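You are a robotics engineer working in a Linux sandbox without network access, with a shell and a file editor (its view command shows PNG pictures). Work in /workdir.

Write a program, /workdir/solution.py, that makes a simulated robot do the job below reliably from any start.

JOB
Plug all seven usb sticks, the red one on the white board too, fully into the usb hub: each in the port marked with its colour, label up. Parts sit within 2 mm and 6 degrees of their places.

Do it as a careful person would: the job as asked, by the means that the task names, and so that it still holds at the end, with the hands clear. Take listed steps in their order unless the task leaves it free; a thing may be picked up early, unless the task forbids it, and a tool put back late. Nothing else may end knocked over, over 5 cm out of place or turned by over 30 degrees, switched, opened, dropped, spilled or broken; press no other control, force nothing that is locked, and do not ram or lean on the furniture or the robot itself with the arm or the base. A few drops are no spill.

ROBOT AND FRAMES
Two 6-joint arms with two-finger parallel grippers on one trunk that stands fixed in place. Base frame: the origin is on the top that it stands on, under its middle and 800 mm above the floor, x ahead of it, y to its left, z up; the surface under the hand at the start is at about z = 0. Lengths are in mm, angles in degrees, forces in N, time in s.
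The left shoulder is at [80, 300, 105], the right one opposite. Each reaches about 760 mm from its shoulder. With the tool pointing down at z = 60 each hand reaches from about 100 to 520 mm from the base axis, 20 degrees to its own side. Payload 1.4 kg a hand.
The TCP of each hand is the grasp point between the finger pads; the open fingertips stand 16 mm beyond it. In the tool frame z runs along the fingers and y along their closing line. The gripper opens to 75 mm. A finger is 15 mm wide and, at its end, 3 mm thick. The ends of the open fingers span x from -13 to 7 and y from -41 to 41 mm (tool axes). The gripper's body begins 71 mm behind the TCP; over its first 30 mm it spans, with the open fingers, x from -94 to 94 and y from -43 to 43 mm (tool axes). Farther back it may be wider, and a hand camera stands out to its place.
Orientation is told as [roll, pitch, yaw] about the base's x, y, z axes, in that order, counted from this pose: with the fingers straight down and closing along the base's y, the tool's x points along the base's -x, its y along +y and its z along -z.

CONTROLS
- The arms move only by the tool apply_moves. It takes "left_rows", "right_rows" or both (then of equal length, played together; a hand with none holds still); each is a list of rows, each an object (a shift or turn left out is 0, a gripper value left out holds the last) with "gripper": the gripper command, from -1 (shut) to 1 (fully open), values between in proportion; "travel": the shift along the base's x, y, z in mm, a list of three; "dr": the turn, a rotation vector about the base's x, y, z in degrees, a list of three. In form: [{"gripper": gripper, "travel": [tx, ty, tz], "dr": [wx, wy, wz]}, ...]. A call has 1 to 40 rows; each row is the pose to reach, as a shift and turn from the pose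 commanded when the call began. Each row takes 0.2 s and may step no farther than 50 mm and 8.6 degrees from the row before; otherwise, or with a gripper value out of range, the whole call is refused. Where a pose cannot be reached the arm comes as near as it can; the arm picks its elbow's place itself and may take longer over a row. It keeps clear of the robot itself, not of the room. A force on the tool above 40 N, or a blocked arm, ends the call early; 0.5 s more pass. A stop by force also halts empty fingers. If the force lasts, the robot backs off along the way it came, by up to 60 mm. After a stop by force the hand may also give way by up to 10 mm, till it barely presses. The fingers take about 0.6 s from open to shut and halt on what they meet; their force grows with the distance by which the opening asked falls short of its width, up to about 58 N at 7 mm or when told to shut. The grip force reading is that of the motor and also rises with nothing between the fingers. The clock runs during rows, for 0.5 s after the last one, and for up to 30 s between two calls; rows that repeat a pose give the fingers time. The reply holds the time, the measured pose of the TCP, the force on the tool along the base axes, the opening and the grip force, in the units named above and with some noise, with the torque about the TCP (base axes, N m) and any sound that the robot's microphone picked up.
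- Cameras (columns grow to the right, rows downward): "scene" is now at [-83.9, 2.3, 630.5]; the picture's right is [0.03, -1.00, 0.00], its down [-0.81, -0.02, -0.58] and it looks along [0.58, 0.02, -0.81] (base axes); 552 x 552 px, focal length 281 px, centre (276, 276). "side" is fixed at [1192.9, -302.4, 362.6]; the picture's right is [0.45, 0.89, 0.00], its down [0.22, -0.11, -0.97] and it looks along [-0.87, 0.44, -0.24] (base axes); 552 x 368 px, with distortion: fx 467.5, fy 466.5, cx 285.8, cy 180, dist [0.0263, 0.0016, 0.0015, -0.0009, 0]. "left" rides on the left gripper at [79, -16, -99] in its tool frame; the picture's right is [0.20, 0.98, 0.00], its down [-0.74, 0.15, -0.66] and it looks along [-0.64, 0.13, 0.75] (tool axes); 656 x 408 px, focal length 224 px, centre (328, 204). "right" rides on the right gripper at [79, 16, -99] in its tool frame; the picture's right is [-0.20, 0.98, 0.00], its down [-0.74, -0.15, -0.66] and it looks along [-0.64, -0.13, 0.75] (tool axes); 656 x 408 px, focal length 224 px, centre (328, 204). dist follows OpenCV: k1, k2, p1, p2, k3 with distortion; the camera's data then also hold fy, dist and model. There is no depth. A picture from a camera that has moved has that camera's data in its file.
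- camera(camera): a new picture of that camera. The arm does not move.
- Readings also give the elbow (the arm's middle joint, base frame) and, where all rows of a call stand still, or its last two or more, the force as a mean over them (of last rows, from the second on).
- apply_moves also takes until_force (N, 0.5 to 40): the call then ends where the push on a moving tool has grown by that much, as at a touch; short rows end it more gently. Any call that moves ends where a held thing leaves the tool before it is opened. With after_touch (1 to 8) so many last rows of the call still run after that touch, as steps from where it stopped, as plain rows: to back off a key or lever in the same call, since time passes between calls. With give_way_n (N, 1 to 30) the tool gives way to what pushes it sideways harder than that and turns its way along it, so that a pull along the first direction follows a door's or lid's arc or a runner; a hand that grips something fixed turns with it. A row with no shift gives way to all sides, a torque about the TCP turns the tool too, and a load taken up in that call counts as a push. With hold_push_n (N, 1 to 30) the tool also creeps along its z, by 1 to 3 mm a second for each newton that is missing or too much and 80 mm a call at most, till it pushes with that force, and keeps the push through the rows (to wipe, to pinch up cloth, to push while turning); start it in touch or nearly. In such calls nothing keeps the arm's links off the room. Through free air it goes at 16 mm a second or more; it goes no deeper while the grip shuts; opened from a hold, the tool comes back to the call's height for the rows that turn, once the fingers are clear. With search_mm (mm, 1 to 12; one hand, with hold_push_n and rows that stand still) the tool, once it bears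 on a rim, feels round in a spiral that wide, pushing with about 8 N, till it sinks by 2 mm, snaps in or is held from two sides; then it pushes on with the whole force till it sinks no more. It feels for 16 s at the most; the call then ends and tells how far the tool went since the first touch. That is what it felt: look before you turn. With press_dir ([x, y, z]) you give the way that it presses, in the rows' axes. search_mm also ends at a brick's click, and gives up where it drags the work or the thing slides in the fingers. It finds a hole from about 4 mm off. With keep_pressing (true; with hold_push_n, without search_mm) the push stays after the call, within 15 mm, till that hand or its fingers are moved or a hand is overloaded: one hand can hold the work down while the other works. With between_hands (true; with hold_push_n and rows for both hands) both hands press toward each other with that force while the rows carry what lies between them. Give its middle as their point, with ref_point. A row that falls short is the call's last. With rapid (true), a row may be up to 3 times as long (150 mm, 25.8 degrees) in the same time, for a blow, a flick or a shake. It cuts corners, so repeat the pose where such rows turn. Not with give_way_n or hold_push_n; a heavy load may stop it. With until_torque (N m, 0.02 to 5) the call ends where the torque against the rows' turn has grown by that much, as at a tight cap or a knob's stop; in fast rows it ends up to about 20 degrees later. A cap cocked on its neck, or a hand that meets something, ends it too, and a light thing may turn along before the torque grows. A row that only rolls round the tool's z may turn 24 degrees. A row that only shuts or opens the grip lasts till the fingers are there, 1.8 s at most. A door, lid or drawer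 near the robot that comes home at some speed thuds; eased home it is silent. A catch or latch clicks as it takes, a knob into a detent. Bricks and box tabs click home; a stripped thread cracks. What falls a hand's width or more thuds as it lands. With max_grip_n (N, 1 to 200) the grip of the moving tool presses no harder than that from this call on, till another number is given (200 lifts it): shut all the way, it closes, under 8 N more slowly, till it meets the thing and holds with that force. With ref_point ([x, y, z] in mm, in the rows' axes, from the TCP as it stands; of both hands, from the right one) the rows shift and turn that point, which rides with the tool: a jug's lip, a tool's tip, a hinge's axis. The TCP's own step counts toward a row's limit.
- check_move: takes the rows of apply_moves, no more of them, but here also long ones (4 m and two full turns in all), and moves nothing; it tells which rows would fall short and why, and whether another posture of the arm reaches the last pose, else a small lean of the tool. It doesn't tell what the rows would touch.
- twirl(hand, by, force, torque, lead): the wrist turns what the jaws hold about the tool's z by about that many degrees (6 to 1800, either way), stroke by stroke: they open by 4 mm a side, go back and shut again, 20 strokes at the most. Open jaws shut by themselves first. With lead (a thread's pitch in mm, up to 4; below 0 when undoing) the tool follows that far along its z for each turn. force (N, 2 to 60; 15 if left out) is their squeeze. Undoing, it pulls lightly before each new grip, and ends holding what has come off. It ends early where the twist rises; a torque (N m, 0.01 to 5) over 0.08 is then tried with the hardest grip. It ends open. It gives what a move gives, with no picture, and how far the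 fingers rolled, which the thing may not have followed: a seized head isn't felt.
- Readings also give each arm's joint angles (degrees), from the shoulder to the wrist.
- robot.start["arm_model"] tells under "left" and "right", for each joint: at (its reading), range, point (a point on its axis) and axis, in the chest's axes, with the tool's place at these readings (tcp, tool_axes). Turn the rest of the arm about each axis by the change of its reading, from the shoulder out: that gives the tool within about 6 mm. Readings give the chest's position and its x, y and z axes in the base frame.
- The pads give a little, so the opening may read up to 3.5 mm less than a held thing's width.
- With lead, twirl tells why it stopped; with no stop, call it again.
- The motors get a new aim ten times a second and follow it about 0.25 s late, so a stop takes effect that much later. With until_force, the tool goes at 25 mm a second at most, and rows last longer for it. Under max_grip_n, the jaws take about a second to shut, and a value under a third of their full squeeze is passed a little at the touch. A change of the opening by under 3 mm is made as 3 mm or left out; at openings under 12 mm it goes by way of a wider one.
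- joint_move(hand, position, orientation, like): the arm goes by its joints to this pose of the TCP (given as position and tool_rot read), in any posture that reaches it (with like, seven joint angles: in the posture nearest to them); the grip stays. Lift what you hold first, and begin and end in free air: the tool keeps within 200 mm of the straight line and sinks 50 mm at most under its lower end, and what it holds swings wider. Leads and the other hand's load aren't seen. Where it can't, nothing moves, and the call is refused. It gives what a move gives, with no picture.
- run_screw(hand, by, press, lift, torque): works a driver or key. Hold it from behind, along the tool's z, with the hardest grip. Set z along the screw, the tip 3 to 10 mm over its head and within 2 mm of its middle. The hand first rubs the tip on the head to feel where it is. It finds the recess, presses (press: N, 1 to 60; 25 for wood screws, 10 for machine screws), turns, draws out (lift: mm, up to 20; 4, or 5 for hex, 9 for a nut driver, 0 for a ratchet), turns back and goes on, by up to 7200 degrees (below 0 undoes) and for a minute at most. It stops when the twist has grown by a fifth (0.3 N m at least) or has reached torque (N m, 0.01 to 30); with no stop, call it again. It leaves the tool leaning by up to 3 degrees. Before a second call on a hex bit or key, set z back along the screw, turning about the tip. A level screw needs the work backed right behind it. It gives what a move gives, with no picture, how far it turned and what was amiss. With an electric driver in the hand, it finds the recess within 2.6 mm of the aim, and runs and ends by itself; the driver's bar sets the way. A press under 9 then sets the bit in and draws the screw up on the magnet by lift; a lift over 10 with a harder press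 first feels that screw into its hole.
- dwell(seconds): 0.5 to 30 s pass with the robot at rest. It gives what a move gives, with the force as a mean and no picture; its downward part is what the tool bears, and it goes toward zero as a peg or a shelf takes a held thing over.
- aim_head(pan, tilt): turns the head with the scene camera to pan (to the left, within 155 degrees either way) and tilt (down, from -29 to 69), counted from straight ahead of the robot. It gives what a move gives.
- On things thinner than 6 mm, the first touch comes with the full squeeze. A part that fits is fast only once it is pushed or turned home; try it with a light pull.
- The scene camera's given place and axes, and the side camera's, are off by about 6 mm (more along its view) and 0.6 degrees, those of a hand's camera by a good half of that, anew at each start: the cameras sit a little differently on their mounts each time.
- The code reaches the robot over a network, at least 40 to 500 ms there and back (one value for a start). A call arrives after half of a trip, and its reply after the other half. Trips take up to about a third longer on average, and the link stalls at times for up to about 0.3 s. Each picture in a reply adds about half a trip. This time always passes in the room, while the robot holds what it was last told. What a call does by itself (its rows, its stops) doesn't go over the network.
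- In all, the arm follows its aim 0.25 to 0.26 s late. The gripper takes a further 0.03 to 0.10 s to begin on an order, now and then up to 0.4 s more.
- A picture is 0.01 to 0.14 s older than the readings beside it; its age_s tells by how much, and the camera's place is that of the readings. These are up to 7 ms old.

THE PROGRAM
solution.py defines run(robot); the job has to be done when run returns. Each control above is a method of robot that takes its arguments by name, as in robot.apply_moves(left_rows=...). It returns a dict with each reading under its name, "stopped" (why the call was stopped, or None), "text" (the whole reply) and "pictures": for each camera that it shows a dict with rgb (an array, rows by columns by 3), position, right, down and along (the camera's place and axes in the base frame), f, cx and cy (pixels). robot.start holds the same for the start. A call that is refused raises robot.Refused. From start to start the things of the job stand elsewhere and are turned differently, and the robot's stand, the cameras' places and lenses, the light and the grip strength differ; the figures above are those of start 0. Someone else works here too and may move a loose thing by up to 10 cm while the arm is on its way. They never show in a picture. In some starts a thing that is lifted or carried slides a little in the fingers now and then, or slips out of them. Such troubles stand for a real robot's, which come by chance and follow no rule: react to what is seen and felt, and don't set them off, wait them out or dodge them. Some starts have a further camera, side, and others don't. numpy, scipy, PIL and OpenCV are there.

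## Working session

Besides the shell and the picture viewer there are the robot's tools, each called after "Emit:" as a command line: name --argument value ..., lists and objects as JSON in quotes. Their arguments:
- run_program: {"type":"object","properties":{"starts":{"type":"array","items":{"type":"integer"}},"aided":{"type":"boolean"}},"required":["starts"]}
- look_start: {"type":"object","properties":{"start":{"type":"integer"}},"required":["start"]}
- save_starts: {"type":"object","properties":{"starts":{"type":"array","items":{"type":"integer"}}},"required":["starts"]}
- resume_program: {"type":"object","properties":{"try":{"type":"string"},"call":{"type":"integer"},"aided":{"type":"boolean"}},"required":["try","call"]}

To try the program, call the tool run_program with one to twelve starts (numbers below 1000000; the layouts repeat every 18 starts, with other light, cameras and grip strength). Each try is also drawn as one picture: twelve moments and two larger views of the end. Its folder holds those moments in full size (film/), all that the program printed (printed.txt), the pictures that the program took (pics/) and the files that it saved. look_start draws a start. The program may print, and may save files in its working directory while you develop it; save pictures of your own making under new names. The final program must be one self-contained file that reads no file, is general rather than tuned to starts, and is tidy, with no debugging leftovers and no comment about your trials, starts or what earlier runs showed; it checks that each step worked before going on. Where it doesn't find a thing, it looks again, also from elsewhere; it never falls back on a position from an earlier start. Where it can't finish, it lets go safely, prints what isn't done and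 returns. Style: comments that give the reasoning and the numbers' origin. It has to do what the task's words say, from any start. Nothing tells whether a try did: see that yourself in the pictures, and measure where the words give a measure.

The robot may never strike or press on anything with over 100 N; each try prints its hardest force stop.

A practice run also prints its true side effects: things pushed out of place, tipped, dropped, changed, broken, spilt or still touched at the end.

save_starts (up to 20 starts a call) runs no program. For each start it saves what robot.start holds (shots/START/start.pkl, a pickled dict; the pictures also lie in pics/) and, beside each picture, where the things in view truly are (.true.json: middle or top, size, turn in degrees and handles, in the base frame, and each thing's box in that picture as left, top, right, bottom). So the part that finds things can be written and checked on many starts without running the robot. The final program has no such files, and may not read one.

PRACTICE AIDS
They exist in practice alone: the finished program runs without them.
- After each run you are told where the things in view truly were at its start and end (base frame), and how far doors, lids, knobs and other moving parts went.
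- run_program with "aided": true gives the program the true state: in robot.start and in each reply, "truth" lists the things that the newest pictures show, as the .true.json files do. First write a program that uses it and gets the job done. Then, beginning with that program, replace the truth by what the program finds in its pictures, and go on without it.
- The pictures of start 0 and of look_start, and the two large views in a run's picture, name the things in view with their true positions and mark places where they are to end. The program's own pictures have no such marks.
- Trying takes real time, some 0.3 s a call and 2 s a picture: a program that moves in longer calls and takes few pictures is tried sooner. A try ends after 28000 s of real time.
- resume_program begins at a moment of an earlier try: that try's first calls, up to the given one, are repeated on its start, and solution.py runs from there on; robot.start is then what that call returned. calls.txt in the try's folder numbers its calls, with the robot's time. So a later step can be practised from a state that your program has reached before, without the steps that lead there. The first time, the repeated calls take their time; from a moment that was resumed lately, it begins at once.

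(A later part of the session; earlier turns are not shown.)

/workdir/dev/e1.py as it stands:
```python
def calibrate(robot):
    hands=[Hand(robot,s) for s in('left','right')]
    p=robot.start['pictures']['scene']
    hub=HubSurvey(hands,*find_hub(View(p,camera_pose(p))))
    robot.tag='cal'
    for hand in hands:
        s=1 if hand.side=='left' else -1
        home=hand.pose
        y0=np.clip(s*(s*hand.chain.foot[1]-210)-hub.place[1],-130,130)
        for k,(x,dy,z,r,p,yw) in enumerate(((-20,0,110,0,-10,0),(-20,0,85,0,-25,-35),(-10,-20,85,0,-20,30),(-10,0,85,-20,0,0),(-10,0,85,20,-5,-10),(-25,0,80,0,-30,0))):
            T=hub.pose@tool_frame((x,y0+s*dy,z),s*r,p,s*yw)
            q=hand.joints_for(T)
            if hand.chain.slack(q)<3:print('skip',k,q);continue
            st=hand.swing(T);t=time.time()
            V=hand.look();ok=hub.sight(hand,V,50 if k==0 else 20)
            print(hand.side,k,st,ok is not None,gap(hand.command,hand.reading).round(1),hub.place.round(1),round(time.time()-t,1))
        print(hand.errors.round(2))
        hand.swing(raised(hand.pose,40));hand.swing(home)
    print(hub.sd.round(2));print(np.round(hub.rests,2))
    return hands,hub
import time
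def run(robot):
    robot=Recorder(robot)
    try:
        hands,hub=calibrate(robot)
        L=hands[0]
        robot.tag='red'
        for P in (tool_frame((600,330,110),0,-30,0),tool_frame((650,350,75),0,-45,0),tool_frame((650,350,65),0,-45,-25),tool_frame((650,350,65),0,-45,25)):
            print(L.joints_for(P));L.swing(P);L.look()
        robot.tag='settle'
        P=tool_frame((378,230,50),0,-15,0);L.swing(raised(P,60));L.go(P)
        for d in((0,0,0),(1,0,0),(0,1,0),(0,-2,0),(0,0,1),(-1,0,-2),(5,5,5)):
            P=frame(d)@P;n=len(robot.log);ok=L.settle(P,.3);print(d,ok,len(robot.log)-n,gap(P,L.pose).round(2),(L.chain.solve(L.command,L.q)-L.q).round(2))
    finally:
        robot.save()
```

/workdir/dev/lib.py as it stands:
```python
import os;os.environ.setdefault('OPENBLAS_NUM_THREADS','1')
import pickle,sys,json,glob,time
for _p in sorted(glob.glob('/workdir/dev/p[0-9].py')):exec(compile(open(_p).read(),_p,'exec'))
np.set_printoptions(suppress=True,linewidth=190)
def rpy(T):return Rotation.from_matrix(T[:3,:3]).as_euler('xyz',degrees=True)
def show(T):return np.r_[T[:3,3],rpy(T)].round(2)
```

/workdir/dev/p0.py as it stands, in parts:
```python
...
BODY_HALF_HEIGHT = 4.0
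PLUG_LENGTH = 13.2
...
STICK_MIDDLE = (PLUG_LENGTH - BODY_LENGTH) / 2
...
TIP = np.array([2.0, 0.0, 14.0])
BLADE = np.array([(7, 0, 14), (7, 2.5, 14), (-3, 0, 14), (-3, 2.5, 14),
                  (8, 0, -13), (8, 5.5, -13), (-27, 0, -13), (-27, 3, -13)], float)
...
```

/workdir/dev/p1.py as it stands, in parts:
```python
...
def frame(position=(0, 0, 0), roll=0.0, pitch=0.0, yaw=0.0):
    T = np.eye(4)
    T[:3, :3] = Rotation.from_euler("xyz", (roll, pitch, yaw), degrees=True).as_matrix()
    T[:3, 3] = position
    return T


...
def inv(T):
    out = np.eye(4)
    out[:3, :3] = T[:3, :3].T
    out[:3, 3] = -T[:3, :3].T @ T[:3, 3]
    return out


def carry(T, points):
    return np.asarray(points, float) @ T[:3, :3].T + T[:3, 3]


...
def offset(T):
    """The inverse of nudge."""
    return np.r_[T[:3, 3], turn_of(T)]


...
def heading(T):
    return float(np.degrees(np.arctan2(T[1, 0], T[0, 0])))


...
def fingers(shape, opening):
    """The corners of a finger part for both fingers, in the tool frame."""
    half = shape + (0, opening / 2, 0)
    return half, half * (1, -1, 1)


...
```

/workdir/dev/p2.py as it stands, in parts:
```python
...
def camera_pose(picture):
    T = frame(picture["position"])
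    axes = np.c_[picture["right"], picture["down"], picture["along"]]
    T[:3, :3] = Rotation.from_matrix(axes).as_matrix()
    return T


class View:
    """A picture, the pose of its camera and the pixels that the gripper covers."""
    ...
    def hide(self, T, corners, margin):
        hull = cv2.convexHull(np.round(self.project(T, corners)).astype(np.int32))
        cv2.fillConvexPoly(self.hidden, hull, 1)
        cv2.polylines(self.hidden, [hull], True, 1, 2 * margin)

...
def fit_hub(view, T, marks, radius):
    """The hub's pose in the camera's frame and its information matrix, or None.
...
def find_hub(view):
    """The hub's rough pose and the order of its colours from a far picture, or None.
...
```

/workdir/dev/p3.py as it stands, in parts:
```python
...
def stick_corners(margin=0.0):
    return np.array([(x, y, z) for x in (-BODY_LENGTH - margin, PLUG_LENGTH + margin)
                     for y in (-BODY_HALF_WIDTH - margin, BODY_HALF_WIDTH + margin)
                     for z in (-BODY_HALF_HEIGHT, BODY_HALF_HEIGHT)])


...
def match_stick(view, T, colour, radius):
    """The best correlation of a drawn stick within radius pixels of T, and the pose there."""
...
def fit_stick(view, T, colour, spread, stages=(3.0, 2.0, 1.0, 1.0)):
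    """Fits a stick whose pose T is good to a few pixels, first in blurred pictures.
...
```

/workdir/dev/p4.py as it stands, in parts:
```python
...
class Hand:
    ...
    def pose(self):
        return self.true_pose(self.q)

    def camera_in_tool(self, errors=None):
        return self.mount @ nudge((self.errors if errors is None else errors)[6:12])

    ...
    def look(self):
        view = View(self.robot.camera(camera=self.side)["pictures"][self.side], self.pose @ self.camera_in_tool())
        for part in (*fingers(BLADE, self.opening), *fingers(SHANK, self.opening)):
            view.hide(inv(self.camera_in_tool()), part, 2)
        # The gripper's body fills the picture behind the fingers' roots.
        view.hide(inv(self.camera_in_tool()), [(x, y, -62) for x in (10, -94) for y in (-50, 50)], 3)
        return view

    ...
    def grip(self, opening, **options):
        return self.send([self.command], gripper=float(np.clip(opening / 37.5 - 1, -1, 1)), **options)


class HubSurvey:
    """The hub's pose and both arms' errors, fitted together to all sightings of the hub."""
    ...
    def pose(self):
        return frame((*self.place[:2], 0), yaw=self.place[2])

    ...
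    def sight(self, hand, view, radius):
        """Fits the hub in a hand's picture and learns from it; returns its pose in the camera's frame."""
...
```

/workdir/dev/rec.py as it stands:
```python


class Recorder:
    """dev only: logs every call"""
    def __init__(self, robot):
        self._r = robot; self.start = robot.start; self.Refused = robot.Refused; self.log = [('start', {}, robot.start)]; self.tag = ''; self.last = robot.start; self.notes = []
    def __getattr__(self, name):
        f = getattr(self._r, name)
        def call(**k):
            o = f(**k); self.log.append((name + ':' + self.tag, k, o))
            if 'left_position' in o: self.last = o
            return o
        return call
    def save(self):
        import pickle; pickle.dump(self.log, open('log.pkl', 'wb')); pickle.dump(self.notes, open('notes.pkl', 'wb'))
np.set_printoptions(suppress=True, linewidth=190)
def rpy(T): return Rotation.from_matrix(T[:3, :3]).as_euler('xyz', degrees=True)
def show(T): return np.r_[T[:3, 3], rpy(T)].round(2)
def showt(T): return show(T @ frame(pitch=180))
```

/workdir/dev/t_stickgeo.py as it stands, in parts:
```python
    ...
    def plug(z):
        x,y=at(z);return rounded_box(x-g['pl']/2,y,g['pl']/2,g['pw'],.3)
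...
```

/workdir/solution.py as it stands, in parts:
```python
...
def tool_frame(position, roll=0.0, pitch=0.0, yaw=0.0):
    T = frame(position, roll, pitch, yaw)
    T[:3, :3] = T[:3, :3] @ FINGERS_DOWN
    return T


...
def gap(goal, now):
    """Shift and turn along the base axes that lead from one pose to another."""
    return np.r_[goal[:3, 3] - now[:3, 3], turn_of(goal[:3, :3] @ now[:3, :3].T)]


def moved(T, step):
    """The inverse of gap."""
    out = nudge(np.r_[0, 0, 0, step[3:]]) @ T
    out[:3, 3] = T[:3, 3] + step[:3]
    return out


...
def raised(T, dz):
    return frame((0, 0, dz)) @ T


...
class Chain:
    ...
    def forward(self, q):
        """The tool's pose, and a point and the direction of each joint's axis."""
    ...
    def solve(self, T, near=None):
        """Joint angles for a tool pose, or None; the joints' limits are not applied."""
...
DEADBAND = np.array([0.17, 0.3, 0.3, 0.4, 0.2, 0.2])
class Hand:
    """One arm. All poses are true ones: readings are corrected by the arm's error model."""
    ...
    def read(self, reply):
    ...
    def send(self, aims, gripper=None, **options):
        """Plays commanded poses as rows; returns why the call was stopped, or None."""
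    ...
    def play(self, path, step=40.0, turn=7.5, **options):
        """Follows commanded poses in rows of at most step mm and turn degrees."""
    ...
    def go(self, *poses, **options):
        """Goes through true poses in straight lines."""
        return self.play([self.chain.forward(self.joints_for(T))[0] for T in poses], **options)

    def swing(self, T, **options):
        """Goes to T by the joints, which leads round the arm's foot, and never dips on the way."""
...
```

View /tmp/m.png

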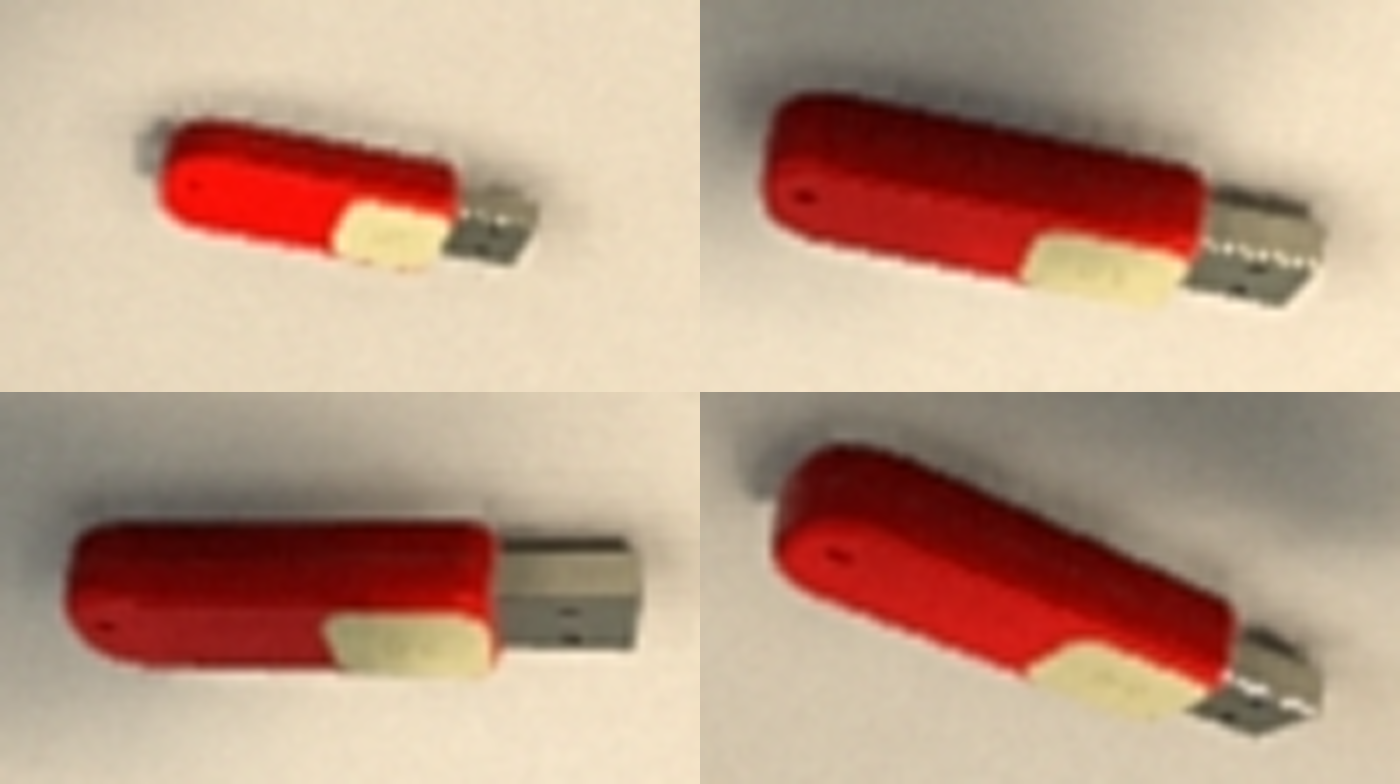

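```bash
cd /workdir; python3 - <<'E'
s=open('/workdir/dev/e1.py').read()
open('/workdir/dev/ecal.py','w').write(s[:s.index('def run(robot)')].replace("            print(hand.side,k,st,ok","            if ok is None or st:print(hand.side,k,st,ok").replace("    print(hub.sd.round(2));print(np.round(hub.rests,2))\n","    print(hub.place.round(1),np.std(hub.rests,0).round(2))\n"))
E
cat > dev/mk.sh <<'E'
#!/bin/sh
# usage: mk.sh experiment.py
cd /workdir; cat dev/p[0-4].py dev/rec.py dev/ecal.py "$1" > solution.py; python3 -c "import solution"
E
cat > dev/e2.py <<'E'

def run(robot):
    robot=Recorder(robot)
    try:
        L=Hand(robot,'left')
        P=tool_frame((230,130,75),0,-15,0);L.swing(raised(P,40));L.go(P)
        def pr(t):print(t,robot.last['t'],gap(L.reading,P0).round(2),'lead',(L.chain.solve(L.command,L.q)-L.q).round(2))
        P0=L.command
        pr('arr')
        for d in(.5,.5,1,2,4,8):
            L.read(robot.dwell(seconds=d));pr('dwell')
        for ax in(1,2,0):
            for sg in(1,1,1,1,1,-1,-1,-1,-1,-1,-1,-1,-1,1,1,1):
                d=np.zeros(6);d[ax]=.6*sg;L.play([moved(L.command,d)]);pr(f'{ax} {gap(L.command,P0)[ax]:.1f}')
        # decaying wiggle
        for k in range(4):
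            C=L.chain.solve(moved(P0,np.r_[k%2*2,k//2*2,k,0,0,0]),L.q)
            L.send([L.chain.forward(C+a*DEADBAND)[0] for a in(3,-2.2,1.6,-1.1,.6,0)]);pr('wig');print(gap(L.reading,L.command).round(2))
    finally:
        robot.save()
E
dev/mk.sh dev/e2.py
```

```text
(no output)
```

Emit:
run_program --starts '[0]'

```text
start 0: the program ran to its end; ended at 72 s after 60 calls; force stops 0; side effects: none; picture: runs/006_start0/film.png
truly, at the start (base frame, mm): usb stick middle [679.0, 355.0, 17.0], turned -89.0 degrees; usb stick middle [152.0, -21.0, 4.0], turned 114.0 degrees; usb stick middle [270.0, -193.0, 4.0], turned -62.0 degrees; usb stick middle [402.0, -118.0, 4.0], turned -106.0 degrees; usb stick middle [378.0, 230.0, 4.0], turned -72.0 degrees; usb stick middle [476.0, -218.0, 4.0], turned -71.0 degrees; usb stick middle [169.0, -187.0, 4.0], turned 125.0 degrees; crimp pin middle [404.0, 294.0, 3.0], turned -59.0 degrees; bench scale middle [425.0, -400.0, 9.0], turned -90.0 degrees; camera target plate middle [533.0, 275.0, 14.0], turned -91.0 degrees; bench scale tare button middle [339.0, -455.0, 19.0], slid to -0.0 (shut 0.0, open 2.0); copier power key middle [590.0, -366.0, 46.0], slid to -0.0 (shut 0.0, open 2.0); dowel pin middle [416.0, 91.0, 29.0], turned -90.0 degrees; dowel pin middle [364.0, 91.0, 29.0], turned -90.0 degrees; red test lead middle [395.0, 494.0, 3.0]; pin stand middle [390.0, 65.0, 9.0], turned -90.0 degrees
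truly, at the end (base frame, mm): usb stick middle [679.0, 355.0, 17.0], turned -89.0 degrees; usb stick middle [152.0, -21.0, 4.0], turned 114.0 degrees; usb stick middle [270.0, -193.0, 4.0], turned -62.0 degrees; usb stick middle [402.0, -118.0, 4.0], turned -106.0 degrees; usb stick middle [378.0, 230.0, 4.0], turned -72.0 degrees; usb stick middle [476.0, -218.0, 4.0], turned -71.0 degrees; usb stick middle [169.0, -187.0, 4.0], turned 125.0 degrees; dowel pin middle [364.0, 91.0, 29.0], turned -90.0 degrees; bench scale middle [425.0, -400.0, 9.0], turned -90.0 degrees; dowel pin middle [364.0, 39.0, 29.0], turned -90.0 degrees; pin stand middle [390.0, 65.0, 9.0], turned -90.0 degrees; dowel pin middle [416.0, 91.0, 29.0], turned -90.0 degrees; bench scale tare button middle [339.0, -455.0, 19.0], slid to -0.0 (shut 0.0, open 2.0); dowel pin middle [416.0, 39.0, 29.0], turned -90.0 degrees; copier power key middle [590.0, -366.0, 46.0], slid to -0.0 (shut 0.0, open 2.0); copier copy key middle [590.0, -410.0, 46.0], slid to -0.0 (shut 0.0, open 2.0)
truly, parts that move: bench scale tare button slides from 0 (shut) to 2 (open) mm: -0 at the start, -0 to -0 on the way, -0 at the end; copier power key slides from 0 (shut) to 2 (open) mm: -0 at the start, -0 to -0 on the way, -0 at the end; copier copy key slides from 0 (shut) to 2 (open) mm: -0 at the start, -0 to -0 on the way, -0 at the end
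04] lead [-0.06 -0.2   0.31 -0.44  0.2  -0.07]
2 -1.2 47.1 [-0.91 -0.34 -0.11  0.08  0.38 -0.04] lead [-0.06 -0.18  0.43 -0.58  0.2  -0.07]
2 -1.8 48.0 [-0.61 -0.54 -0.51 -0.02  0.28  0.03] lead [-0.05 -0.12  0.42 -0.5   0.18 -0.13]
2 -1.2 48.8 [-0.61 -0.54 -0.51 -0.02  0.28  0.03] lead [-0.05 -0.14  0.3  -0.36  0.18 -0.13]
2 -0.6 49.7 [-0.31 -0.24 -0.41 -0.02  0.38  0.03] lead [ 0.1  -0.22  0.25 -0.28  0.29  0.  ]
2 0.0 50.6 [-0.31 -0.24 -0.51 -0.02  0.38  0.03] lead [ 0.1  -0.24  0.11 -0.12  0.29  0.  ]
0 0.6 51.4 [-0.31 -0.24 -0.51 -0.02  0.38  0.03] lead [ 0.   -0.15  0.03 -0.15  0.26 -0.1 ]
0 1.2 52.3 [-0.41 -0.34 -0.51 -0.02  0.28  0.03] lead [-0.18  0.   -0.1  -0.13  0.15 -0.26]
0 1.8 53.1 [-0.11 -0.14 -0.61 -0.02  0.37  0.13] lead [-0.15  0.01 -0.12 -0.2   0.21 -0.34]
0 2.4 54.0 [ 0.09  0.06 -0.61 -0.02  0.37  0.13] lead [-0.18  0.1  -0.2  -0.23  0.2  -0.38]
0 3.0 54.8 [ 0.69  0.86 -0.91  0.08  0.38  0.16] lead [-0.09  0.16 -0.3  -0.23  0.15 -0.3 ]
0 2.4 55.6 [ 0.69  0.46 -0.61  0.08  0.28  0.16] lead [-0.11  0.08 -0.17 -0.21  0.07 -0.31]
0 1.8 56.5 [ 0.29  0.06 -0.51  0.08  0.28  0.06] lead [-0.14 -0.01 -0.08 -0.2   0.09 -0.24]
0 1.2 57.3 [ 0.19 -0.34 -0.31  0.08  0.28 -0.04] lead [-0.12 -0.14  0.08 -0.2   0.12 -0.12]
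0 0.6 58.2 [-0.01 -0.24 -0.31  0.08  0.28 -0.04] lead [-0.04 -0.19  0.11 -0.18  0.14 -0.04]
0 0.0 59.0 [ 0.09 -0.24 -0.31  0.08  0.28 -0.04] lead [ 0.07 -0.29  0.2  -0.14  0.16  0.08]
0 -0.6 59.9 [-0.01 -0.34 -0.41  0.08  0.28 -0.04] lead [ 0.14 -0.39  0.25 -0.09  0.18  0.14]
0 -1.2 60.7 [-0.91 -0.84 -0.11 -0.02  0.28 -0.07] lead [ 0.06 -0.35  0.28 -0.1   0.23  0.07]
0 -1.8 61.6 [-1.41 -0.84  0.49 -0.11  0.17 -0.09] lead [ 0.07 -0.21  0.29 -0.1   0.24  0.12]
0 -1.2 62.4 [-1.21 -0.74  0.49 -0.11  0.27 -0.09] lead [ 0.07 -0.2   0.29 -0.18  0.31  0.1 ]
0 -0.6 63.3 [-1.31 -0.64  0.49 -0.11  0.27 -0.09] lead [-0.03 -0.08  0.19 -0.22  0.28  0.  ]
0 0.0 64.1 [-0.41 -0.94  0.29 -0.11  0.17  0.11] lead [-0.08 -0.13  0.18 -0.14  0.15 -0.24]
wig 66.0 [-1.21 -0.14 -1.21  0.27  0.18 -0.08] lead [-0.27 -0.18 -0.1  -0.07 -0.1  -0.17]
[-1.21 -0.14 -1.21  0.27  0.18 -0.08]
wig 67.8 [ 1.29  0.26 -0.11  0.17  0.18  0.09] lead [-0.08 -0.12 -0.12 -0.03 -0.04 -0.17]
[-0.71  0.26 -1.11  0.17  0.18  0.09]
wig 69.7 [-0.31  2.56  1.19  0.18 -0.02  0.09] lead [-0.06  0.01 -0.18  0.04 -0.17 -0.12]
[-0.31  0.56 -0.81  0.18 -0.02  0.09]
wig 71.5 [ 1.29  2.26  2.09  0.17  0.18 -0.01] lead [-0.07 -0.11 -0.09 -0.06 -0.01 -0.07]
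[-0.72  0.24 -0.9   0.17  0.18 -0.01]
```

```bash
cd /workdir; cat $(ls -d runs/* | tail -1)/printed.txt
```

```text
arr 3.4 [-0.21 -1.24  2.39 -0.21  0.17  0.08] lead [-0.05 -0.07  0.61 -0.54  0.23 -0.19]
dwell 4.5 [-0.11 -1.44  2.39 -0.3   0.17  0.05] lead [-0.02 -0.05  0.58 -0.46  0.31 -0.15]
dwell 5.7 [-0.11 -1.44  2.39 -0.3   0.17 -0.05] lead [-0.02 -0.05  0.58 -0.44  0.33 -0.05]
dwell 7.3 [-0.11 -1.34  2.29 -0.3   0.17 -0.05] lead [-0.   -0.04  0.54 -0.42  0.34 -0.03]
dwell 9.9 [-0.11 -1.34  2.19 -0.21  0.17 -0.02] lead [-0.05 -0.11  0.59 -0.47  0.26 -0.09]
dwell 14.6 [-0.21 -1.24  2.09 -0.21  0.17 -0.02] lead [-0.05 -0.08  0.54 -0.45  0.26 -0.09]
dwell 23.3 [-0.41 -1.24  1.89 -0.21  0.17 -0.02] lead [-0.08 -0.05  0.48 -0.42  0.25 -0.12]
1 0.6 24.1 [-0.41 -1.24  1.89 -0.21  0.17 -0.02] lead [-0.18 -0.15  0.56 -0.42  0.23 -0.22]
1 1.2 25.0 [-0.31 -0.14  0.69 -0.11  0.27  0.11] lead [-0.08 -0.26  0.39 -0.29  0.22 -0.25]
1 1.8 25.8 [-1.31  1.16 -0.31  0.07  0.48  0.06] lead [-0.13 -0.28  0.2  -0.36  0.23 -0.25]
1 2.4 26.6 [-1.41  1.16 -0.51  0.08  0.38  0.06] lead [-0.29 -0.31  0.18 -0.26  0.13 -0.4 ]
1 3.0 27.5 [-0.21  2.36 -0.31  0.08  0.38  0.16] lead [ 0.   -0.39  0.29 -0.25  0.17 -0.21]
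1 2.4 28.3 [-0.71  1.86 -0.31  0.17  0.38  0.09] lead [-0.11 -0.36  0.27 -0.34  0.09 -0.23]
1 1.8 29.2 [-0.61  1.96 -0.31  0.08  0.38  0.06] lead [ 0.07 -0.19  0.12 -0.26  0.21 -0.04]
1 1.2 30.1 [-0.81  1.76 -0.31  0.08  0.38 -0.04] lead [ 0.11 -0.09  0.03 -0.25  0.24  0.09]
1 0.6 30.9 [-0.81  1.56 -0.31  0.08  0.38 -0.04] lead [ 0.17 -0.02 -0.02 -0.25  0.25  0.16]
1 0.0 31.8 [-0.81  1.46 -0.31  0.08  0.38 -0.04] lead [ 0.26  0.06 -0.09 -0.25  0.27  0.24]
1 -0.6 32.7 [-1.91  0.06 -0.61  0.08  0.38 -0.04] lead [-0.06  0.08 -0.18 -0.24  0.2  -0.07]
1 -1.2 33.5 [-1.91  0.16 -0.61  0.08  0.38 -0.04] lead [ 0.06  0.2  -0.28 -0.24  0.23  0.04]
1 -1.8 34.4 [-1.71  0.06 -1.41  0.17  0.48 -0.11] lead [ 0.18  0.1  -0.36 -0.15  0.27  0.23]
1 -1.2 35.2 [-1.81  0.16 -1.41  0.17  0.48 -0.11] lead [ 0.08  0.03 -0.31 -0.16  0.25  0.13]
1 -0.6 36.0 [-1.71  0.16 -1.41  0.17  0.48 -0.11] lead [-0.   -0.08 -0.21 -0.15  0.23  0.05]
1 0.0 36.9 [-1.61  0.26 -1.31  0.17  0.48 -0.11] lead [-0.07 -0.18 -0.11 -0.17  0.22 -0.01]
2 0.6 37.8 [-1.51  0.46 -1.21  0.17  0.48 -0.01] lead [-0.02 -0.18 -0.22 -0.07  0.21 -0.06]
2 1.2 38.6 [-1.51  0.36 -1.31  0.17  0.48 -0.01] lead [-0.04 -0.22 -0.34  0.1   0.2  -0.08]
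2 1.8 39.5 [-1.61  0.26 -0.71  0.17  0.48 -0.01] lead [-0.07 -0.22 -0.34  0.09  0.2  -0.11]
2 2.4 40.3 [-1.61  0.26 -0.71  0.17  0.48 -0.01] lead [-0.07 -0.24 -0.46  0.23  0.2  -0.11]
2 3.0 41.2 [-0.71 -0.74  0.89 -0.02  0.38 -0.07] lead [-0.04 -0.31 -0.2   0.25  0.28 -0.04]
2 2.4 42.0 [-0.61 -0.64  0.89 -0.02  0.38  0.03] lead [-0.01 -0.29 -0.07  0.1   0.26 -0.11]
2 1.8 42.9 [-0.61 -0.64  0.89 -0.02  0.38  0.03] lead [-0.01 -0.27  0.05 -0.04  0.26 -0.11]
2 1.2 43.7 [-0.51 -0.84  0.79 -0.02  0.28  0.03] lead [-0.08 -0.24  0.13 -0.1   0.18 -0.16]
2 0.6 44.6 [-0.81 -0.24 -0.11  0.08  0.38 -0.04] lead [-0.02 -0.23  0.06 -0.16  0.21 -0.04]
2 0.0 45.4 [-0.91 -0.34 -0.11  0.08  0.38 -0.04] lead [-0.06 -0.22  0.19 -0.3   0.2  -0.07]
2 -0.6 46.3 [-0.91 -0.34 -0.11  0.08  0.38 -0.04] lead [-0.06 -0.2   0.31 -0.44  0.2  -0.07]
2 -1.2 47.1 [-0.91 -0.34 -0.11  0.08  0.38 -0.04] lead [-0.06 -0.18  0.43 -0.58  0.2  -0.07]
2 -1.8 48.0 [-0.61 -0.54 -0.51 -0.02  0.28  0.03] lead [-0.05 -0.12  0.42 -0.5   0.18 -0.13]
2 -1.2 48.8 [-0.61 -0.54 -0.51 -0.02  0.28  0.03] lead [-0.05 -0.14  0.3  -0.36  0.18 -0.13]
2 -0.6 49.7 [-0.31 -0.24 -0.41 -0.02  0.38  0.03] lead [ 0.1  -0.22  0.25 -0.28  0.29  0.  ]
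2 0.0 50.6 [-0.31 -0.24 -0.51 -0.02  0.38  0.03] lead [ 0.1  -0.24  0.11 -0.12  0.29  0.  ]
0 0.6 51.4 [-0.31 -0.24 -0.51 -0.02  0.38  0.03] lead [ 0.   -0.15  0.03 -0.15  0.26 -0.1 ]
0 1.2 52.3 [-0.41 -0.34 -0.51 -0.02  0.28  0.03] lead [-0.18  0.   -0.1  -0.13  0.15 -0.26]
0 1.8 53.1 [-0.11 -0.14 -0.61 -0.02  0.37  0.13] lead [-0.15  0.01 -0.12 -0.2   0.21 -0.34]
0 2.4 54.0 [ 0.09  0.06 -0.61 -0.02  0.37  0.13] lead [-0.18  0.1  -0.2  -0.23  0.2  -0.38]
0 3.0 54.8 [ 0.69  0.86 -0.91  0.08  0.38  0.16] lead [-0.09  0.16 -0.3  -0.23  0.15 -0.3 ]
0 2.4 55.6 [ 0.69  0.46 -0.61  0.08  0.28  0.16] lead [-0.11  0.08 -0.17 -0.21  0.07 -0.31]
0 1.8 56.5 [ 0.29  0.06 -0.51  0.08  0.28  0.06] lead [-0.14 -0.01 -0.08 -0.2   0.09 -0.24]
0 1.2 57.3 [ 0.19 -0.34 -0.31  0.08  0.28 -0.04] lead [-0.12 -0.14  0.08 -0.2   0.12 -0.12]
0 0.6 58.2 [-0.01 -0.24 -0.31  0.08  0.28 -0.04] lead [-0.04 -0.19  0.11 -0.18  0.14 -0.04]
0 0.0 59.0 [ 0.09 -0.24 -0.31  0.08  0.28 -0.04] lead [ 0.07 -0.29  0.2  -0.14  0.16  0.08]
0 -0.6 59.9 [-0.01 -0.34 -0.41  0.08  0.28 -0.04] lead [ 0.14 -0.39  0.25 -0.09  0.18  0.14]
0 -1.2 60.7 [-0.91 -0.84 -0.11 -0.02  0.28 -0.07] lead [ 0.06 -0.35  0.28 -0.1   0.23  0.07]
0 -1.8 61.6 [-1.41 -0.84  0.49 -0.11  0.17 -0.09] lead [ 0.07 -0.21  0.29 -0.1   0.24  0.12]
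0 -1.2 62.4 [-1.21 -0.74  0.49 -0.11  0.27 -0.09] lead [ 0.07 -0.2   0.29 -0.18  0.31  0.1 ]
0 -0.6 63.3 [-1.31 -0.64  0.49 -0.11  0.27 -0.09] lead [-0.03 -0.08  0.19 -0.22  0.28  0.  ]
0 0.0 64.1 [-0.41 -0.94  0.29 -0.11  0.17  0.11] lead [-0.08 -0.13  0.18 -0.14  0.15 -0.24]
wig 66.0 [-1.21 -0.14 -1.21  0.27  0.18 -0.08] lead [-0.27 -0.18 -0.1  -0.07 -0.1  -0.17]
[-1.21 -0.14 -1.21  0.27  0.18 -0.08]
wig 67.8 [ 1.29  0.26 -0.11  0.17  0.18  0.09] lead [-0.08 -0.12 -0.12 -0.03 -0.04 -0.17]
[-0.71  0.26 -1.11  0.17  0.18  0.09]
wig 69.7 [-0.31  2.56  1.19  0.18 -0.02  0.09] lead [-0.06  0.01 -0.18  0.04 -0.17 -0.12]
[-0.31  0.56 -0.81  0.18 -0.02  0.09]
wig 71.5 [ 1.29  2.26  2.09  0.17  0.18 -0.01] lead [-0.07 -0.11 -0.09 -0.06 -0.01 -0.07]
[-0.72  0.24 -0.9   0.17  0.18 -0.01]
```

```bash
cd /workdir
cat >> dev/ecal.py <<'E'

def grip_pose(x=-28,pitch=-15,roll=0,z=None):
    G=tool_frame((0,0,0),0,pitch,0);G=frame(roll=roll)@G
    if z is None:
        low=min(carry(G,f)[:,2].min() for f in fingers(BLADE,20));G[2,3]=-BODY_HALF_HEIGHT+.7-low
    else: G[:3,3]=(0,0,z)-carry(G,TIP)
    G[0,3]+=x-carry(G,TIP)[0]
    return G
def see_stick(hand,S,colour,radius=20,V=None,spread=(8,8,6,.7,.7,6)):
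    V=V or hand.look();M=frame((STICK_MIDDLE,0,0))
    sc,T=max((match_stick(V,inv(V.pose)@S@M@frame(yaw=y)@inv(M),colour,radius) for y in((-12,0,12) if radius>8 else (0,))),key=lambda r:r[0])
    r=fit_stick(V,T,colour,np.array(spread))
    print('   see',colour,round(sc,2),round(r[2],2),show(V.pose@r[0]),'sd',np.sqrt(np.diag(np.linalg.inv(r[1]))).round(2))
    return V.pose@r[0]
def level(S):
    m=carry(S,(STICK_MIDDLE,0,0));return frame(m,yaw=heading(S))@frame((-STICK_MIDDLE,0,0))
def pick(hand,S,colour,G):
    hand.swing(raised(S@G,100));hand.grip(40);hand.go(raised(S@G,35))
    S=level(see_stick(hand,S,colour))
    hand.go(raised(S@G,14));S=level(see_stick(hand,S,colour,5))
    hand.go(S@G,step=8);print('   at',gap(S@G,hand.pose).round(1),hand.force)
    hand.grip(0);print('   shut',hand.opening,hand.robot.last[hand.side+'_grasp_force'],hand.force,gap(S@G,hand.pose).round(1))
    hand.go(raised(S@G,30),step=15);print('   up',hand.opening)
    held=inv(hand.pose)@see_stick(hand,hand.pose@inv(G),colour,6,spread=(4,4,4,3,4,3));print('   held',offset(G@held).round(2))
    return held
def both(hand,hub,held,colour,port):
    V=hand.look();T=inv(hand.camera_in_tool())@held
    sc,T=match_stick(V,T,colour,4);r=fit_stick(V,T,colour,np.array((2,2,2,3,3,3)),(2,1,1));T=r[0]
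    V.hide(T,stick_corners(1),2)
    f=fit_hub(V,inv(V.pose)@hub.pose,hub.marks,14)
    if f is None:print('no hub');return held,None
    P=f[0]@hub.port(port);rel=inv(P)@T@frame((PLUG_LENGTH,0,0))
    h2=hand.camera_in_tool()@T
    print('   both',round(r[2],2),'tip',show(rel),'slip',offset(inv(held)@h2).round(1),'hubshift',gap(V.pose@P,hub.pose@hub.port(port)).round(1))
    return h2,V.pose@P
E
cat > dev/e3.py <<'E'

def run(robot):
    robot=Recorder(robot)
    try:
        hands,hub=calibrate(robot);L,R=hands
        robot.tag='pick'
        S=frame((152,-21,4),yaw=-66)@frame((-STICK_MIDDLE,0,0));G=grip_pose()
        held=pick(L,S,'white',G)
        robot.tag='app'
        port='orange';P=hub.pose@hub.port(port)
        at=lambda g:P@frame((-PLUG_LENGTH-g,0,0))@inv(held)
        L.go(raised(L.pose,60));L.swing(raised(at(25),60));L.go(at(25),at(12),step=15)
        held,P=both(L,hub,held,'white',port)
        corr=np.zeros(6)
        for k in range(3):
            L.go(moved(at(14),corr));L.go(moved(at(2),corr),step=4);e=gap(at(2),L.pose);print('dry',e.round(2));corr+=e
        held,P=both(L,hub,held,'white',port)
        robot.tag='ins'
        for g in range(0,-26,-2):
            st=L.go(moved(at(g),corr),step=4)
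            print(g,'tip',show(inv(P)@L.pose@held@frame((PLUG_LENGTH,0,0))),'F',L.force,robot.last['left_moment'],'lead',(L.chain.solve(L.command,L.q)-L.q).round(1),st,[l for l in robot.last['text'].split('\n') if 'sound' in l])
            if g%4==0:both(L,hub,held,'white',port)
            if st or np.linalg.norm(L.force)>22:break
        L.play([L.reading]);L.grip(30);L.go(raised(L.pose,30));L.look()
    finally:
        robot.save()
E
dev/mk.sh dev/e3.py
```

```text
(no output)
```

Emit:
run_program --starts '[0]'

```text
start 0: the program ran to its end; ended at 88 s after 71 calls; force stops 0; side effects: none; picture: runs/007_start0/film.png
truly, at the start (base frame, mm): usb stick middle [679.0, 355.0, 17.0], turned -89.0 degrees; usb stick middle [152.0, -21.0, 4.0], turned 114.0 degrees; usb stick middle [270.0, -193.0, 4.0], turned -62.0 degrees; usb stick middle [402.0, -118.0, 4.0], turned -106.0 degrees; usb stick middle [378.0, 230.0, 4.0], turned -72.0 degrees; usb stick middle [476.0, -218.0, 4.0], turned -71.0 degrees; usb stick middle [169.0, -187.0, 4.0], turned 125.0 degrees; crimp pin middle [404.0, 294.0, 3.0], turned -59.0 degrees; bench scale middle [425.0, -400.0, 9.0], turned -90.0 degrees; camera target plate middle [533.0, 275.0, 14.0], turned -91.0 degrees; bench scale tare button middle [339.0, -455.0, 19.0], slid to -0.0 (shut 0.0, open 2.0); copier power key middle [590.0, -366.0, 46.0], slid to -0.0 (shut 0.0, open 2.0); dowel pin middle [416.0, 91.0, 29.0], turned -90.0 degrees; dowel pin middle [364.0, 91.0, 29.0], turned -90.0 degrees; red test lead middle [395.0, 494.0, 3.0]; pin stand middle [390.0, 65.0, 9.0], turned -90.0 degrees
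truly, at the end (base frame, mm): usb stick middle [679.0, 355.0, 17.0], turned -89.0 degrees; usb stick middle [226.0, 124.0, 4.0], turned -163.0 degrees; usb stick middle [270.0, -193.0, 4.0], turned -62.0 degrees; usb stick middle [402.0, -118.0, 4.0], turned -106.0 degrees; usb stick middle [378.0, 230.0, 4.0], turned -72.0 degrees; usb stick middle [476.0, -218.0, 4.0], turned -71.0 degrees; usb stick middle [169.0, -187.0, 4.0], turned 125.0 degrees; dowel pin middle [364.0, 91.0, 29.0], turned -90.0 degrees; bench scale middle [425.0, -400.0, 9.0], turned -90.0 degrees; dowel pin middle [364.0, 39.0, 29.0], turned -90.0 degrees; pin stand middle [390.0, 65.0, 9.0], turned -90.0 degrees; bench scale tare button middle [339.0, -455.0, 19.0], slid to -0.0 (shut 0.0, open 2.0); dowel pin middle [416.0, 91.0, 29.0], turned -90.0 degrees; dowel pin middle [416.0, 39.0, 29.0], turned -90.0 degrees; copier power key middle [590.0, -366.0, 46.0], slid to -0.0 (shut 0.0, open 2.0); copier copy key middle [590.0, -410.0, 46.0], slid to -0.0 (shut 0.0, open 2.0)
truly, parts that move: bench scale tare button slides from 0 (shut) to 2 (open) mm: -0 at the start, -0 to -0 on the way, -0 at the end; copier power key slides from 0 (shut) to 2 (open) mm: -0 at the start, -0 to -0 on the way, -0 at the end; copier erase key slides from 0 (shut) to 2 (open) mm: -0 at the start, -0 to -0 on the way, -0 at the end; copier copy key slides from 0 (shut) to 2 (open) mm: -0 at the start, -0 to -0 on the way, -0 at the end; pendant reverse key slides from 0 (shut) to 2 (open) mm: -0 at the start, -0 to -0 on the way, -0 at the end; pendant power key slides from 0 (shut) to 2 (open) mm: -0 at the start, -0 to -0 on the way, -0 at the end
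 0.1 -0.5 -0.4] None []
   both 0.29 tip [ 0.9  -0.98 -0.84 -3.68 -3.85  7.49] slip [-0.8  0.3 -2.9 -3.1 -3.8  7.3] hubshift [ 0.1  0.6 -0.3  0.1  0.1  0.4]
-2 tip [ 3.26 -1.37  0.98 -0.24 -0.25  0.14] F [-0.9 -1.5  1.2] [0.04, 0.03, 0.0] lead [-0.   0.1 -0.1  0.  -0.4 -0.1] None []
-4 tip [ 4.03 -0.74  0.68 -0.23 -0.15  0.14] F [-0.3 -1.3  0.6] [0.08, 0.04, 0.07] lead [-0.1  0.4 -0.3 -0.1 -0.4 -0.2] None []
   both 0.3 tip [ 3.56 -0.24 -0.4  -3.83 -4.04  6.21] slip [-0.9 -0.5 -2.5 -3.3 -3.9  5.9] hubshift [-0.2  0.5 -0.4  0.   0.2  0.2]
-6 tip [ 5.13 -0.47 -0.22 -0.13 -0.14  0.18] F [-1.1 -0.1 -0.8] [0.02, 0.0, 0.05] lead [-0.3  0.4 -0.5 -0.1 -0.5 -0.4] None []
-8 tip [ 6.41  0.09 -1.12  0.05 -0.04  0.16] F [-0.8  0.2 -0.8] [0.02, 0.02, 0.02] lead [-0.4  0.4 -0.6 -0.2 -0.6 -0.4] None []
   both 0.29 tip [ 5.74  0.89 -2.24 -3.12 -3.41  6.89] slip [-1.  -0.2 -2.3 -2.8 -3.5  6.7] hubshift [-0.2  0.7 -0.3  0.1  0.   0.3]
-10 tip [ 8.49 -0.85 -1.14 -0.02 -0.03  0.02] F [-0.2  0.9  0.9] [0.06, 0.09, -0.02] lead [-0.5  0.3 -0.6 -0.  -0.5 -0.3] None []
-12 tip [10.38 -0.43 -0.56 -0.01 -0.03  0.12] F [-2.1  0.6 -0.2] [0.05, 0.02, 0.07] lead [-0.4  0.4 -0.5 -0.2 -0.6 -0.4] None []
   both 0.39 tip [12.12  3.69 -2.36  9.67 -3.21  7.36] slip [ 1.1  3.  -2.8 10.  -2.5  7.5] hubshift [-0.4  0.7 -0.1  0.1  0.1  0.3]
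-14 tip [12.39  0.29 -1.37  0.   -0.03  0.22] F [-0.7 -0.3 -0.5] [0.03, -0.02, 0.0] lead [-0.3  0.4 -0.7 -0.1 -0.6 -0.4] None []
-16 tip [14.48  0.71 -1.09  0.11 -0.02  0.16] F [-1.4  0.6 -1.1] [0.04, 0.0, 0.03] lead [-0.3  0.4 -0.6 -0.2 -0.6 -0.2] None []
   both 0.4 tip [16.74  4.18 -1.95  8.96 -2.5   5.18] slip [ 1.8  2.9 -2.1  9.1 -2.   5.2] hubshift [-0.2  0.8 -0.5  0.1  0.1  0.3]
-18 tip [16.96 -0.66 -0.9   0.03 -0.02  0.13] F [-0.8 -0.3 -1.6] [0.03, -0.02, 0.03] lead [-0.4  0.2 -0.4 -0.1 -0.6 -0.3] None []
-20 tip [18.12 -0.22 -1.51  0.05  0.09  0.03] F [-2.3  0.8 -0.7] [-0.04, -0.05, 0.04] lead [-0.3  0.3 -0.6 -0.1 -0.5 -0.2] None []
   both 0.41 tip [19.42  3.21 -2.18  5.53 -1.46  4.52] slip [ 1.1  3.1 -1.6  5.6 -1.3  4.6] hubshift [ 0.1  0.9 -0.4  0.1  0.1  0.3]
-22 tip [18.08 -0.87 -2.49  0.12  0.48 -0.04] F [-1.2  0.  -1.6] [0.01, 0.04, 0.03] lead [-0.6  0.2 -0.6 -0.4 -0.4 -0.5] None []
-24 tip [18.33 -1.19 -3.08 -0.06  0.88 -0.22] F [-3.2  1.3 -1.3] [-0.05, -0.05, 0.03] lead [-0.6  0.3 -0.7 -0.6  0.1 -0.5] None []
   both 0.39 tip [18.2   1.62 -4.01  7.27  0.16  2.89] slip [ 0.   2.9 -1.4  7.5 -0.5  3.3] hubshift [ 0.5  1.  -0.2  0.2  0.   0.4]
```

```bash
cd /workdir; head -30 $(ls -d runs/* | tail -1)/printed.txt
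```

```text
[ 0.43 -0.58 -0.93 -1.21  1.53  1.48 -0.86 -4.11  6.6  -0.56  0.19  0.14  0.08  0.2   0.98]
skip 4 [ 60.09757798  37.36518465  65.49528035  89.12557904 106.15863922  52.96628078]
[-0.78  0.27 -1.37  0.48  0.24 -0.55 -0.44 -1.79  0.94 -0.21  0.06  0.05  0.02  0.22  0.6 ]
[263.6 128.8  -0.4] [0.4  0.45 0.21 0.07 0.11 0.11]
   see white 0.5 0.36 [167.61 -44.95  -2.14  -0.43   1.43 -66.51] sd [1.3  0.24 1.06 1.41 0.76 0.3 ]
   see white 0.61 0.35 [168.01 -47.46  -3.32  -0.38   0.65 -66.9 ] sd [1.33 0.26 0.98 1.2  0.7  0.33]
   at [  0.9  -1.5 -10.4   0.4   0.2  -0.4] [-0.4  2.2 10. ]
   shut 18.3 58.1 [-0.8  1.4  6. ] [  3.2   0.3 -10.5   0.5  -0.3   0.2]
   up 18.3
   see white 0.13 0.93 [168.34 -52.53  17.46  -0.19  -1.35 -76.38] sd [1.89 0.77 1.28 1.88 1.1  0.92]
   held [ 6.91  0.19 -5.31  0.1  -1.86 -9.26]
   both 0.41 tip [-18.34   7.04 -11.82   2.8    7.87   7.28] slip [-2.7  2.8 -8.5  1.8  7.9  7.1] hubshift [ 0.8 -0.1  0.3 -0.1  0.   0.2]
dry [ 1.71 -2.29  2.03 -0.38 -0.28 -0.07]
dry [-0.96  1.38 -0.92 -0.02  0.41 -0.14]
dry [-0.12 -1.48 -0.18 -0.04 -0.09  0.16]
   both 0.36 tip [-2.44  4.27 -4.78  8.61  3.53  2.62] slip [-1.   2.5 -4.2  8.6  3.6  2.6] hubshift [ 0.3  0.2  0.1 -0.   0.   0.2]
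0 tip [ 1.53 -2.58  0.71 -0.18 -0.15  0.27] F [ 1.2 -3.6  2.2] [0.07, -0.03, 0.09] lead [-0.2 -0.3  0.1  0.1 -0.5 -0.4] None []
   both 0.29 tip [ 0.9  -0.98 -0.84 -3.68 -3.85  7.49] slip [-0.8  0.3 -2.9 -3.1 -3.8  7.3] hubshift [ 0.1  0.6 -0.3  0.1  0.1  0.4]
-2 tip [ 3.26 -1.37  0.98 -0.24 -0.25  0.14] F [-0.9 -1.5  1.2] [0.04, 0.03, 0.0] lead [-0.   0.1 -0.1  0.  -0.4 -0.1] None []
-4 tip [ 4.03 -0.74  0.68 -0.23 -0.15  0.14] F [-0.3 -1.3  0.6] [0.08, 0.04, 0.07] lead [-0.1  0.4 -0.3 -0.1 -0.4 -0.2] None []
   both 0.3 tip [ 3.56 -0.24 -0.4  -3.83 -4.04  6.21] slip [-0.9 -0.5 -2.5 -3.3 -3.9  5.9] hubshift [-0.2  0.5 -0.4  0.   0.2  0.2]
-6 tip [ 5.13 -0.47 -0.22 -0.13 -0.14  0.18] F [-1.1 -0.1 -0.8] [0.02, 0.0, 0.05] lead [-0.3  0.4 -0.5 -0.1 -0.5 -0.4] None []
-8 tip [ 6.41  0.09 -1.12  0.05 -0.04  0.16] F [-0.8  0.2 -0.8] [0.02, 0.02, 0.02] lead [-0.4  0.4 -0.6 -0.2 -0.6 -0.4] None []
   both 0.29 tip [ 5.74  0.89 -2.24 -3.12 -3.41  6.89] slip [-1.  -0.2 -2.3 -2.8 -3.5  6.7] hubshift [-0.2  0.7 -0.3  0.1  0.   0.3]
-10 tip [ 8.49 -0.85 -1.14 -0.02 -0.03  0.02] F [-0.2  0.9  0.9] [0.06, 0.09, -0.02] lead [-0.5  0.3 -0.6 -0.  -0.5 -0.3] None []
-12 tip [10.38 -0.43 -0.56 -0.01 -0.03  0.12] F [-2.1  0.6 -0.2] [0.05, 0.02, 0.07] lead [-0.4  0.4 -0.5 -0.2 -0.6 -0.4] None []
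   both 0.39 tip [12.12  3.69 -2.36  9.67 -3.21  7.36] slip [ 1.1  3.  -2.8 10.  -2.5  7.5] hubshift [-0.4  0.7 -0.1  0.1  0.1  0.3]
-14 tip [12.39  0.29 -1.37  0.   -0.03  0.22] F [-0.7 -0.3 -0.5] [0.03, -0.02, 0.0] lead [-0.3  0.4 -0.7 -0.1 -0.6 -0.4] None []
-16 tip [14.48  0.71 -1.09  0.11 -0.02  0.16] F [-1.4  0.6 -1.1] [0.04, 0.0, 0.03] lead [-0.3  0.4 -0.6 -0.2 -0.6 -0.2] None []
   both 0.4 tip [16.74  4.18 -1.95  8.96 -2.5   5.18] slip [ 1.8  2.9 -2.1  9.1 -2.   5.2] hubshift [-0.2  0.8 -0.5  0.1  0.1  0.3]
```

```bash
cd /workdir; cat > dev/ov.py <<'E'
def crop(im,uv,half=(80,70),sc=3):
    u,v=np.round(uv).astype(int);i=cv2.copyMakeBorder(np.clip(im,0,255).astype(np.uint8),200,200,200,200,0)
    return cv2.resize(i[v+200-half[1]:v+200+half[1],u+200-half[0]:u+200+half[0]],None,fx=sc,fy=sc,interpolation=cv2.INTER_CUBIC)
def sheet(o,cols,path='/tmp/m.png'):
    H=max(i.shape[0] for i in o);W=max(i.shape[1] for i in o);o=[np.pad(i,((0,H-i.shape[0]),(0,W-i.shape[1]),(0,0))) for i in o]
    while len(o)%cols:o.append(o[0]*0)
    cv2.imwrite(path,np.vstack([np.hstack(o[i:i+cols]) for i in range(0,len(o),cols)])[...,::-1])
class Replay:
    """stands in for the robot when going through a log"""
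    def __init__(s,L):s.start=L[0][2];s.pic=None
    def camera(s,camera):return s.pic
def views(run,tags=None):
    """yields (tag,hand,view) for every hand picture, with the calibration redone"""
    L=pickle.load(open(glob.glob(f'/workdir/runs/{run}_*/log.pkl')[0],'rb'));rb=Replay(L);hands=[Hand(rb,s) for s in('left','right')]
    p=rb.start['pictures']['scene'];hub=HubSurvey(hands,*find_hub(View(p,camera_pose(p))));out=[];n0={}
    for n,k,o in L[1:]:
        if 'left_position' in o:
            for h in hands:h.read(o)
        if n.startswith('camera') and k['camera']!='scene':
            h=hands[k['camera']=='right'];rb.pic=o;V=h.look();V.tool=h.pose;V.opening=h.opening;V.cam=h.camera_in_tool();V.q=h.q;V.side=h.side
            if n.endswith(':cal'):hub.sight(h,V,20 if h.side in n0 else 50);n0[h.side]=1
            else:out.append((n[7:],V))
    return out,hub,hands
E
echo "exec(open('/workdir/dev/ov.py').read())" >> dev/lib.py
cat > /tmp/a.py <<'E'
exec(open('/workdir/dev/lib.py').read())
vs,hub,hands=views('007');pickle.dump((vs,hub.pose,hub.order),open('/tmp/v7.pkl','wb'))
o=[]
for t,V in vs[:8]:
    im=V.rgb.copy();e=cv2.morphologyEx(V.hidden,cv2.MORPH_GRADIENT,np.ones((2,2)))>0;im[e]=(0,255,0)
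    o.append(crop(im,(328,160),(75,85),3))
sheet(o,4)
E
python3 /tmp/a.py
```

```text
(no output)
```

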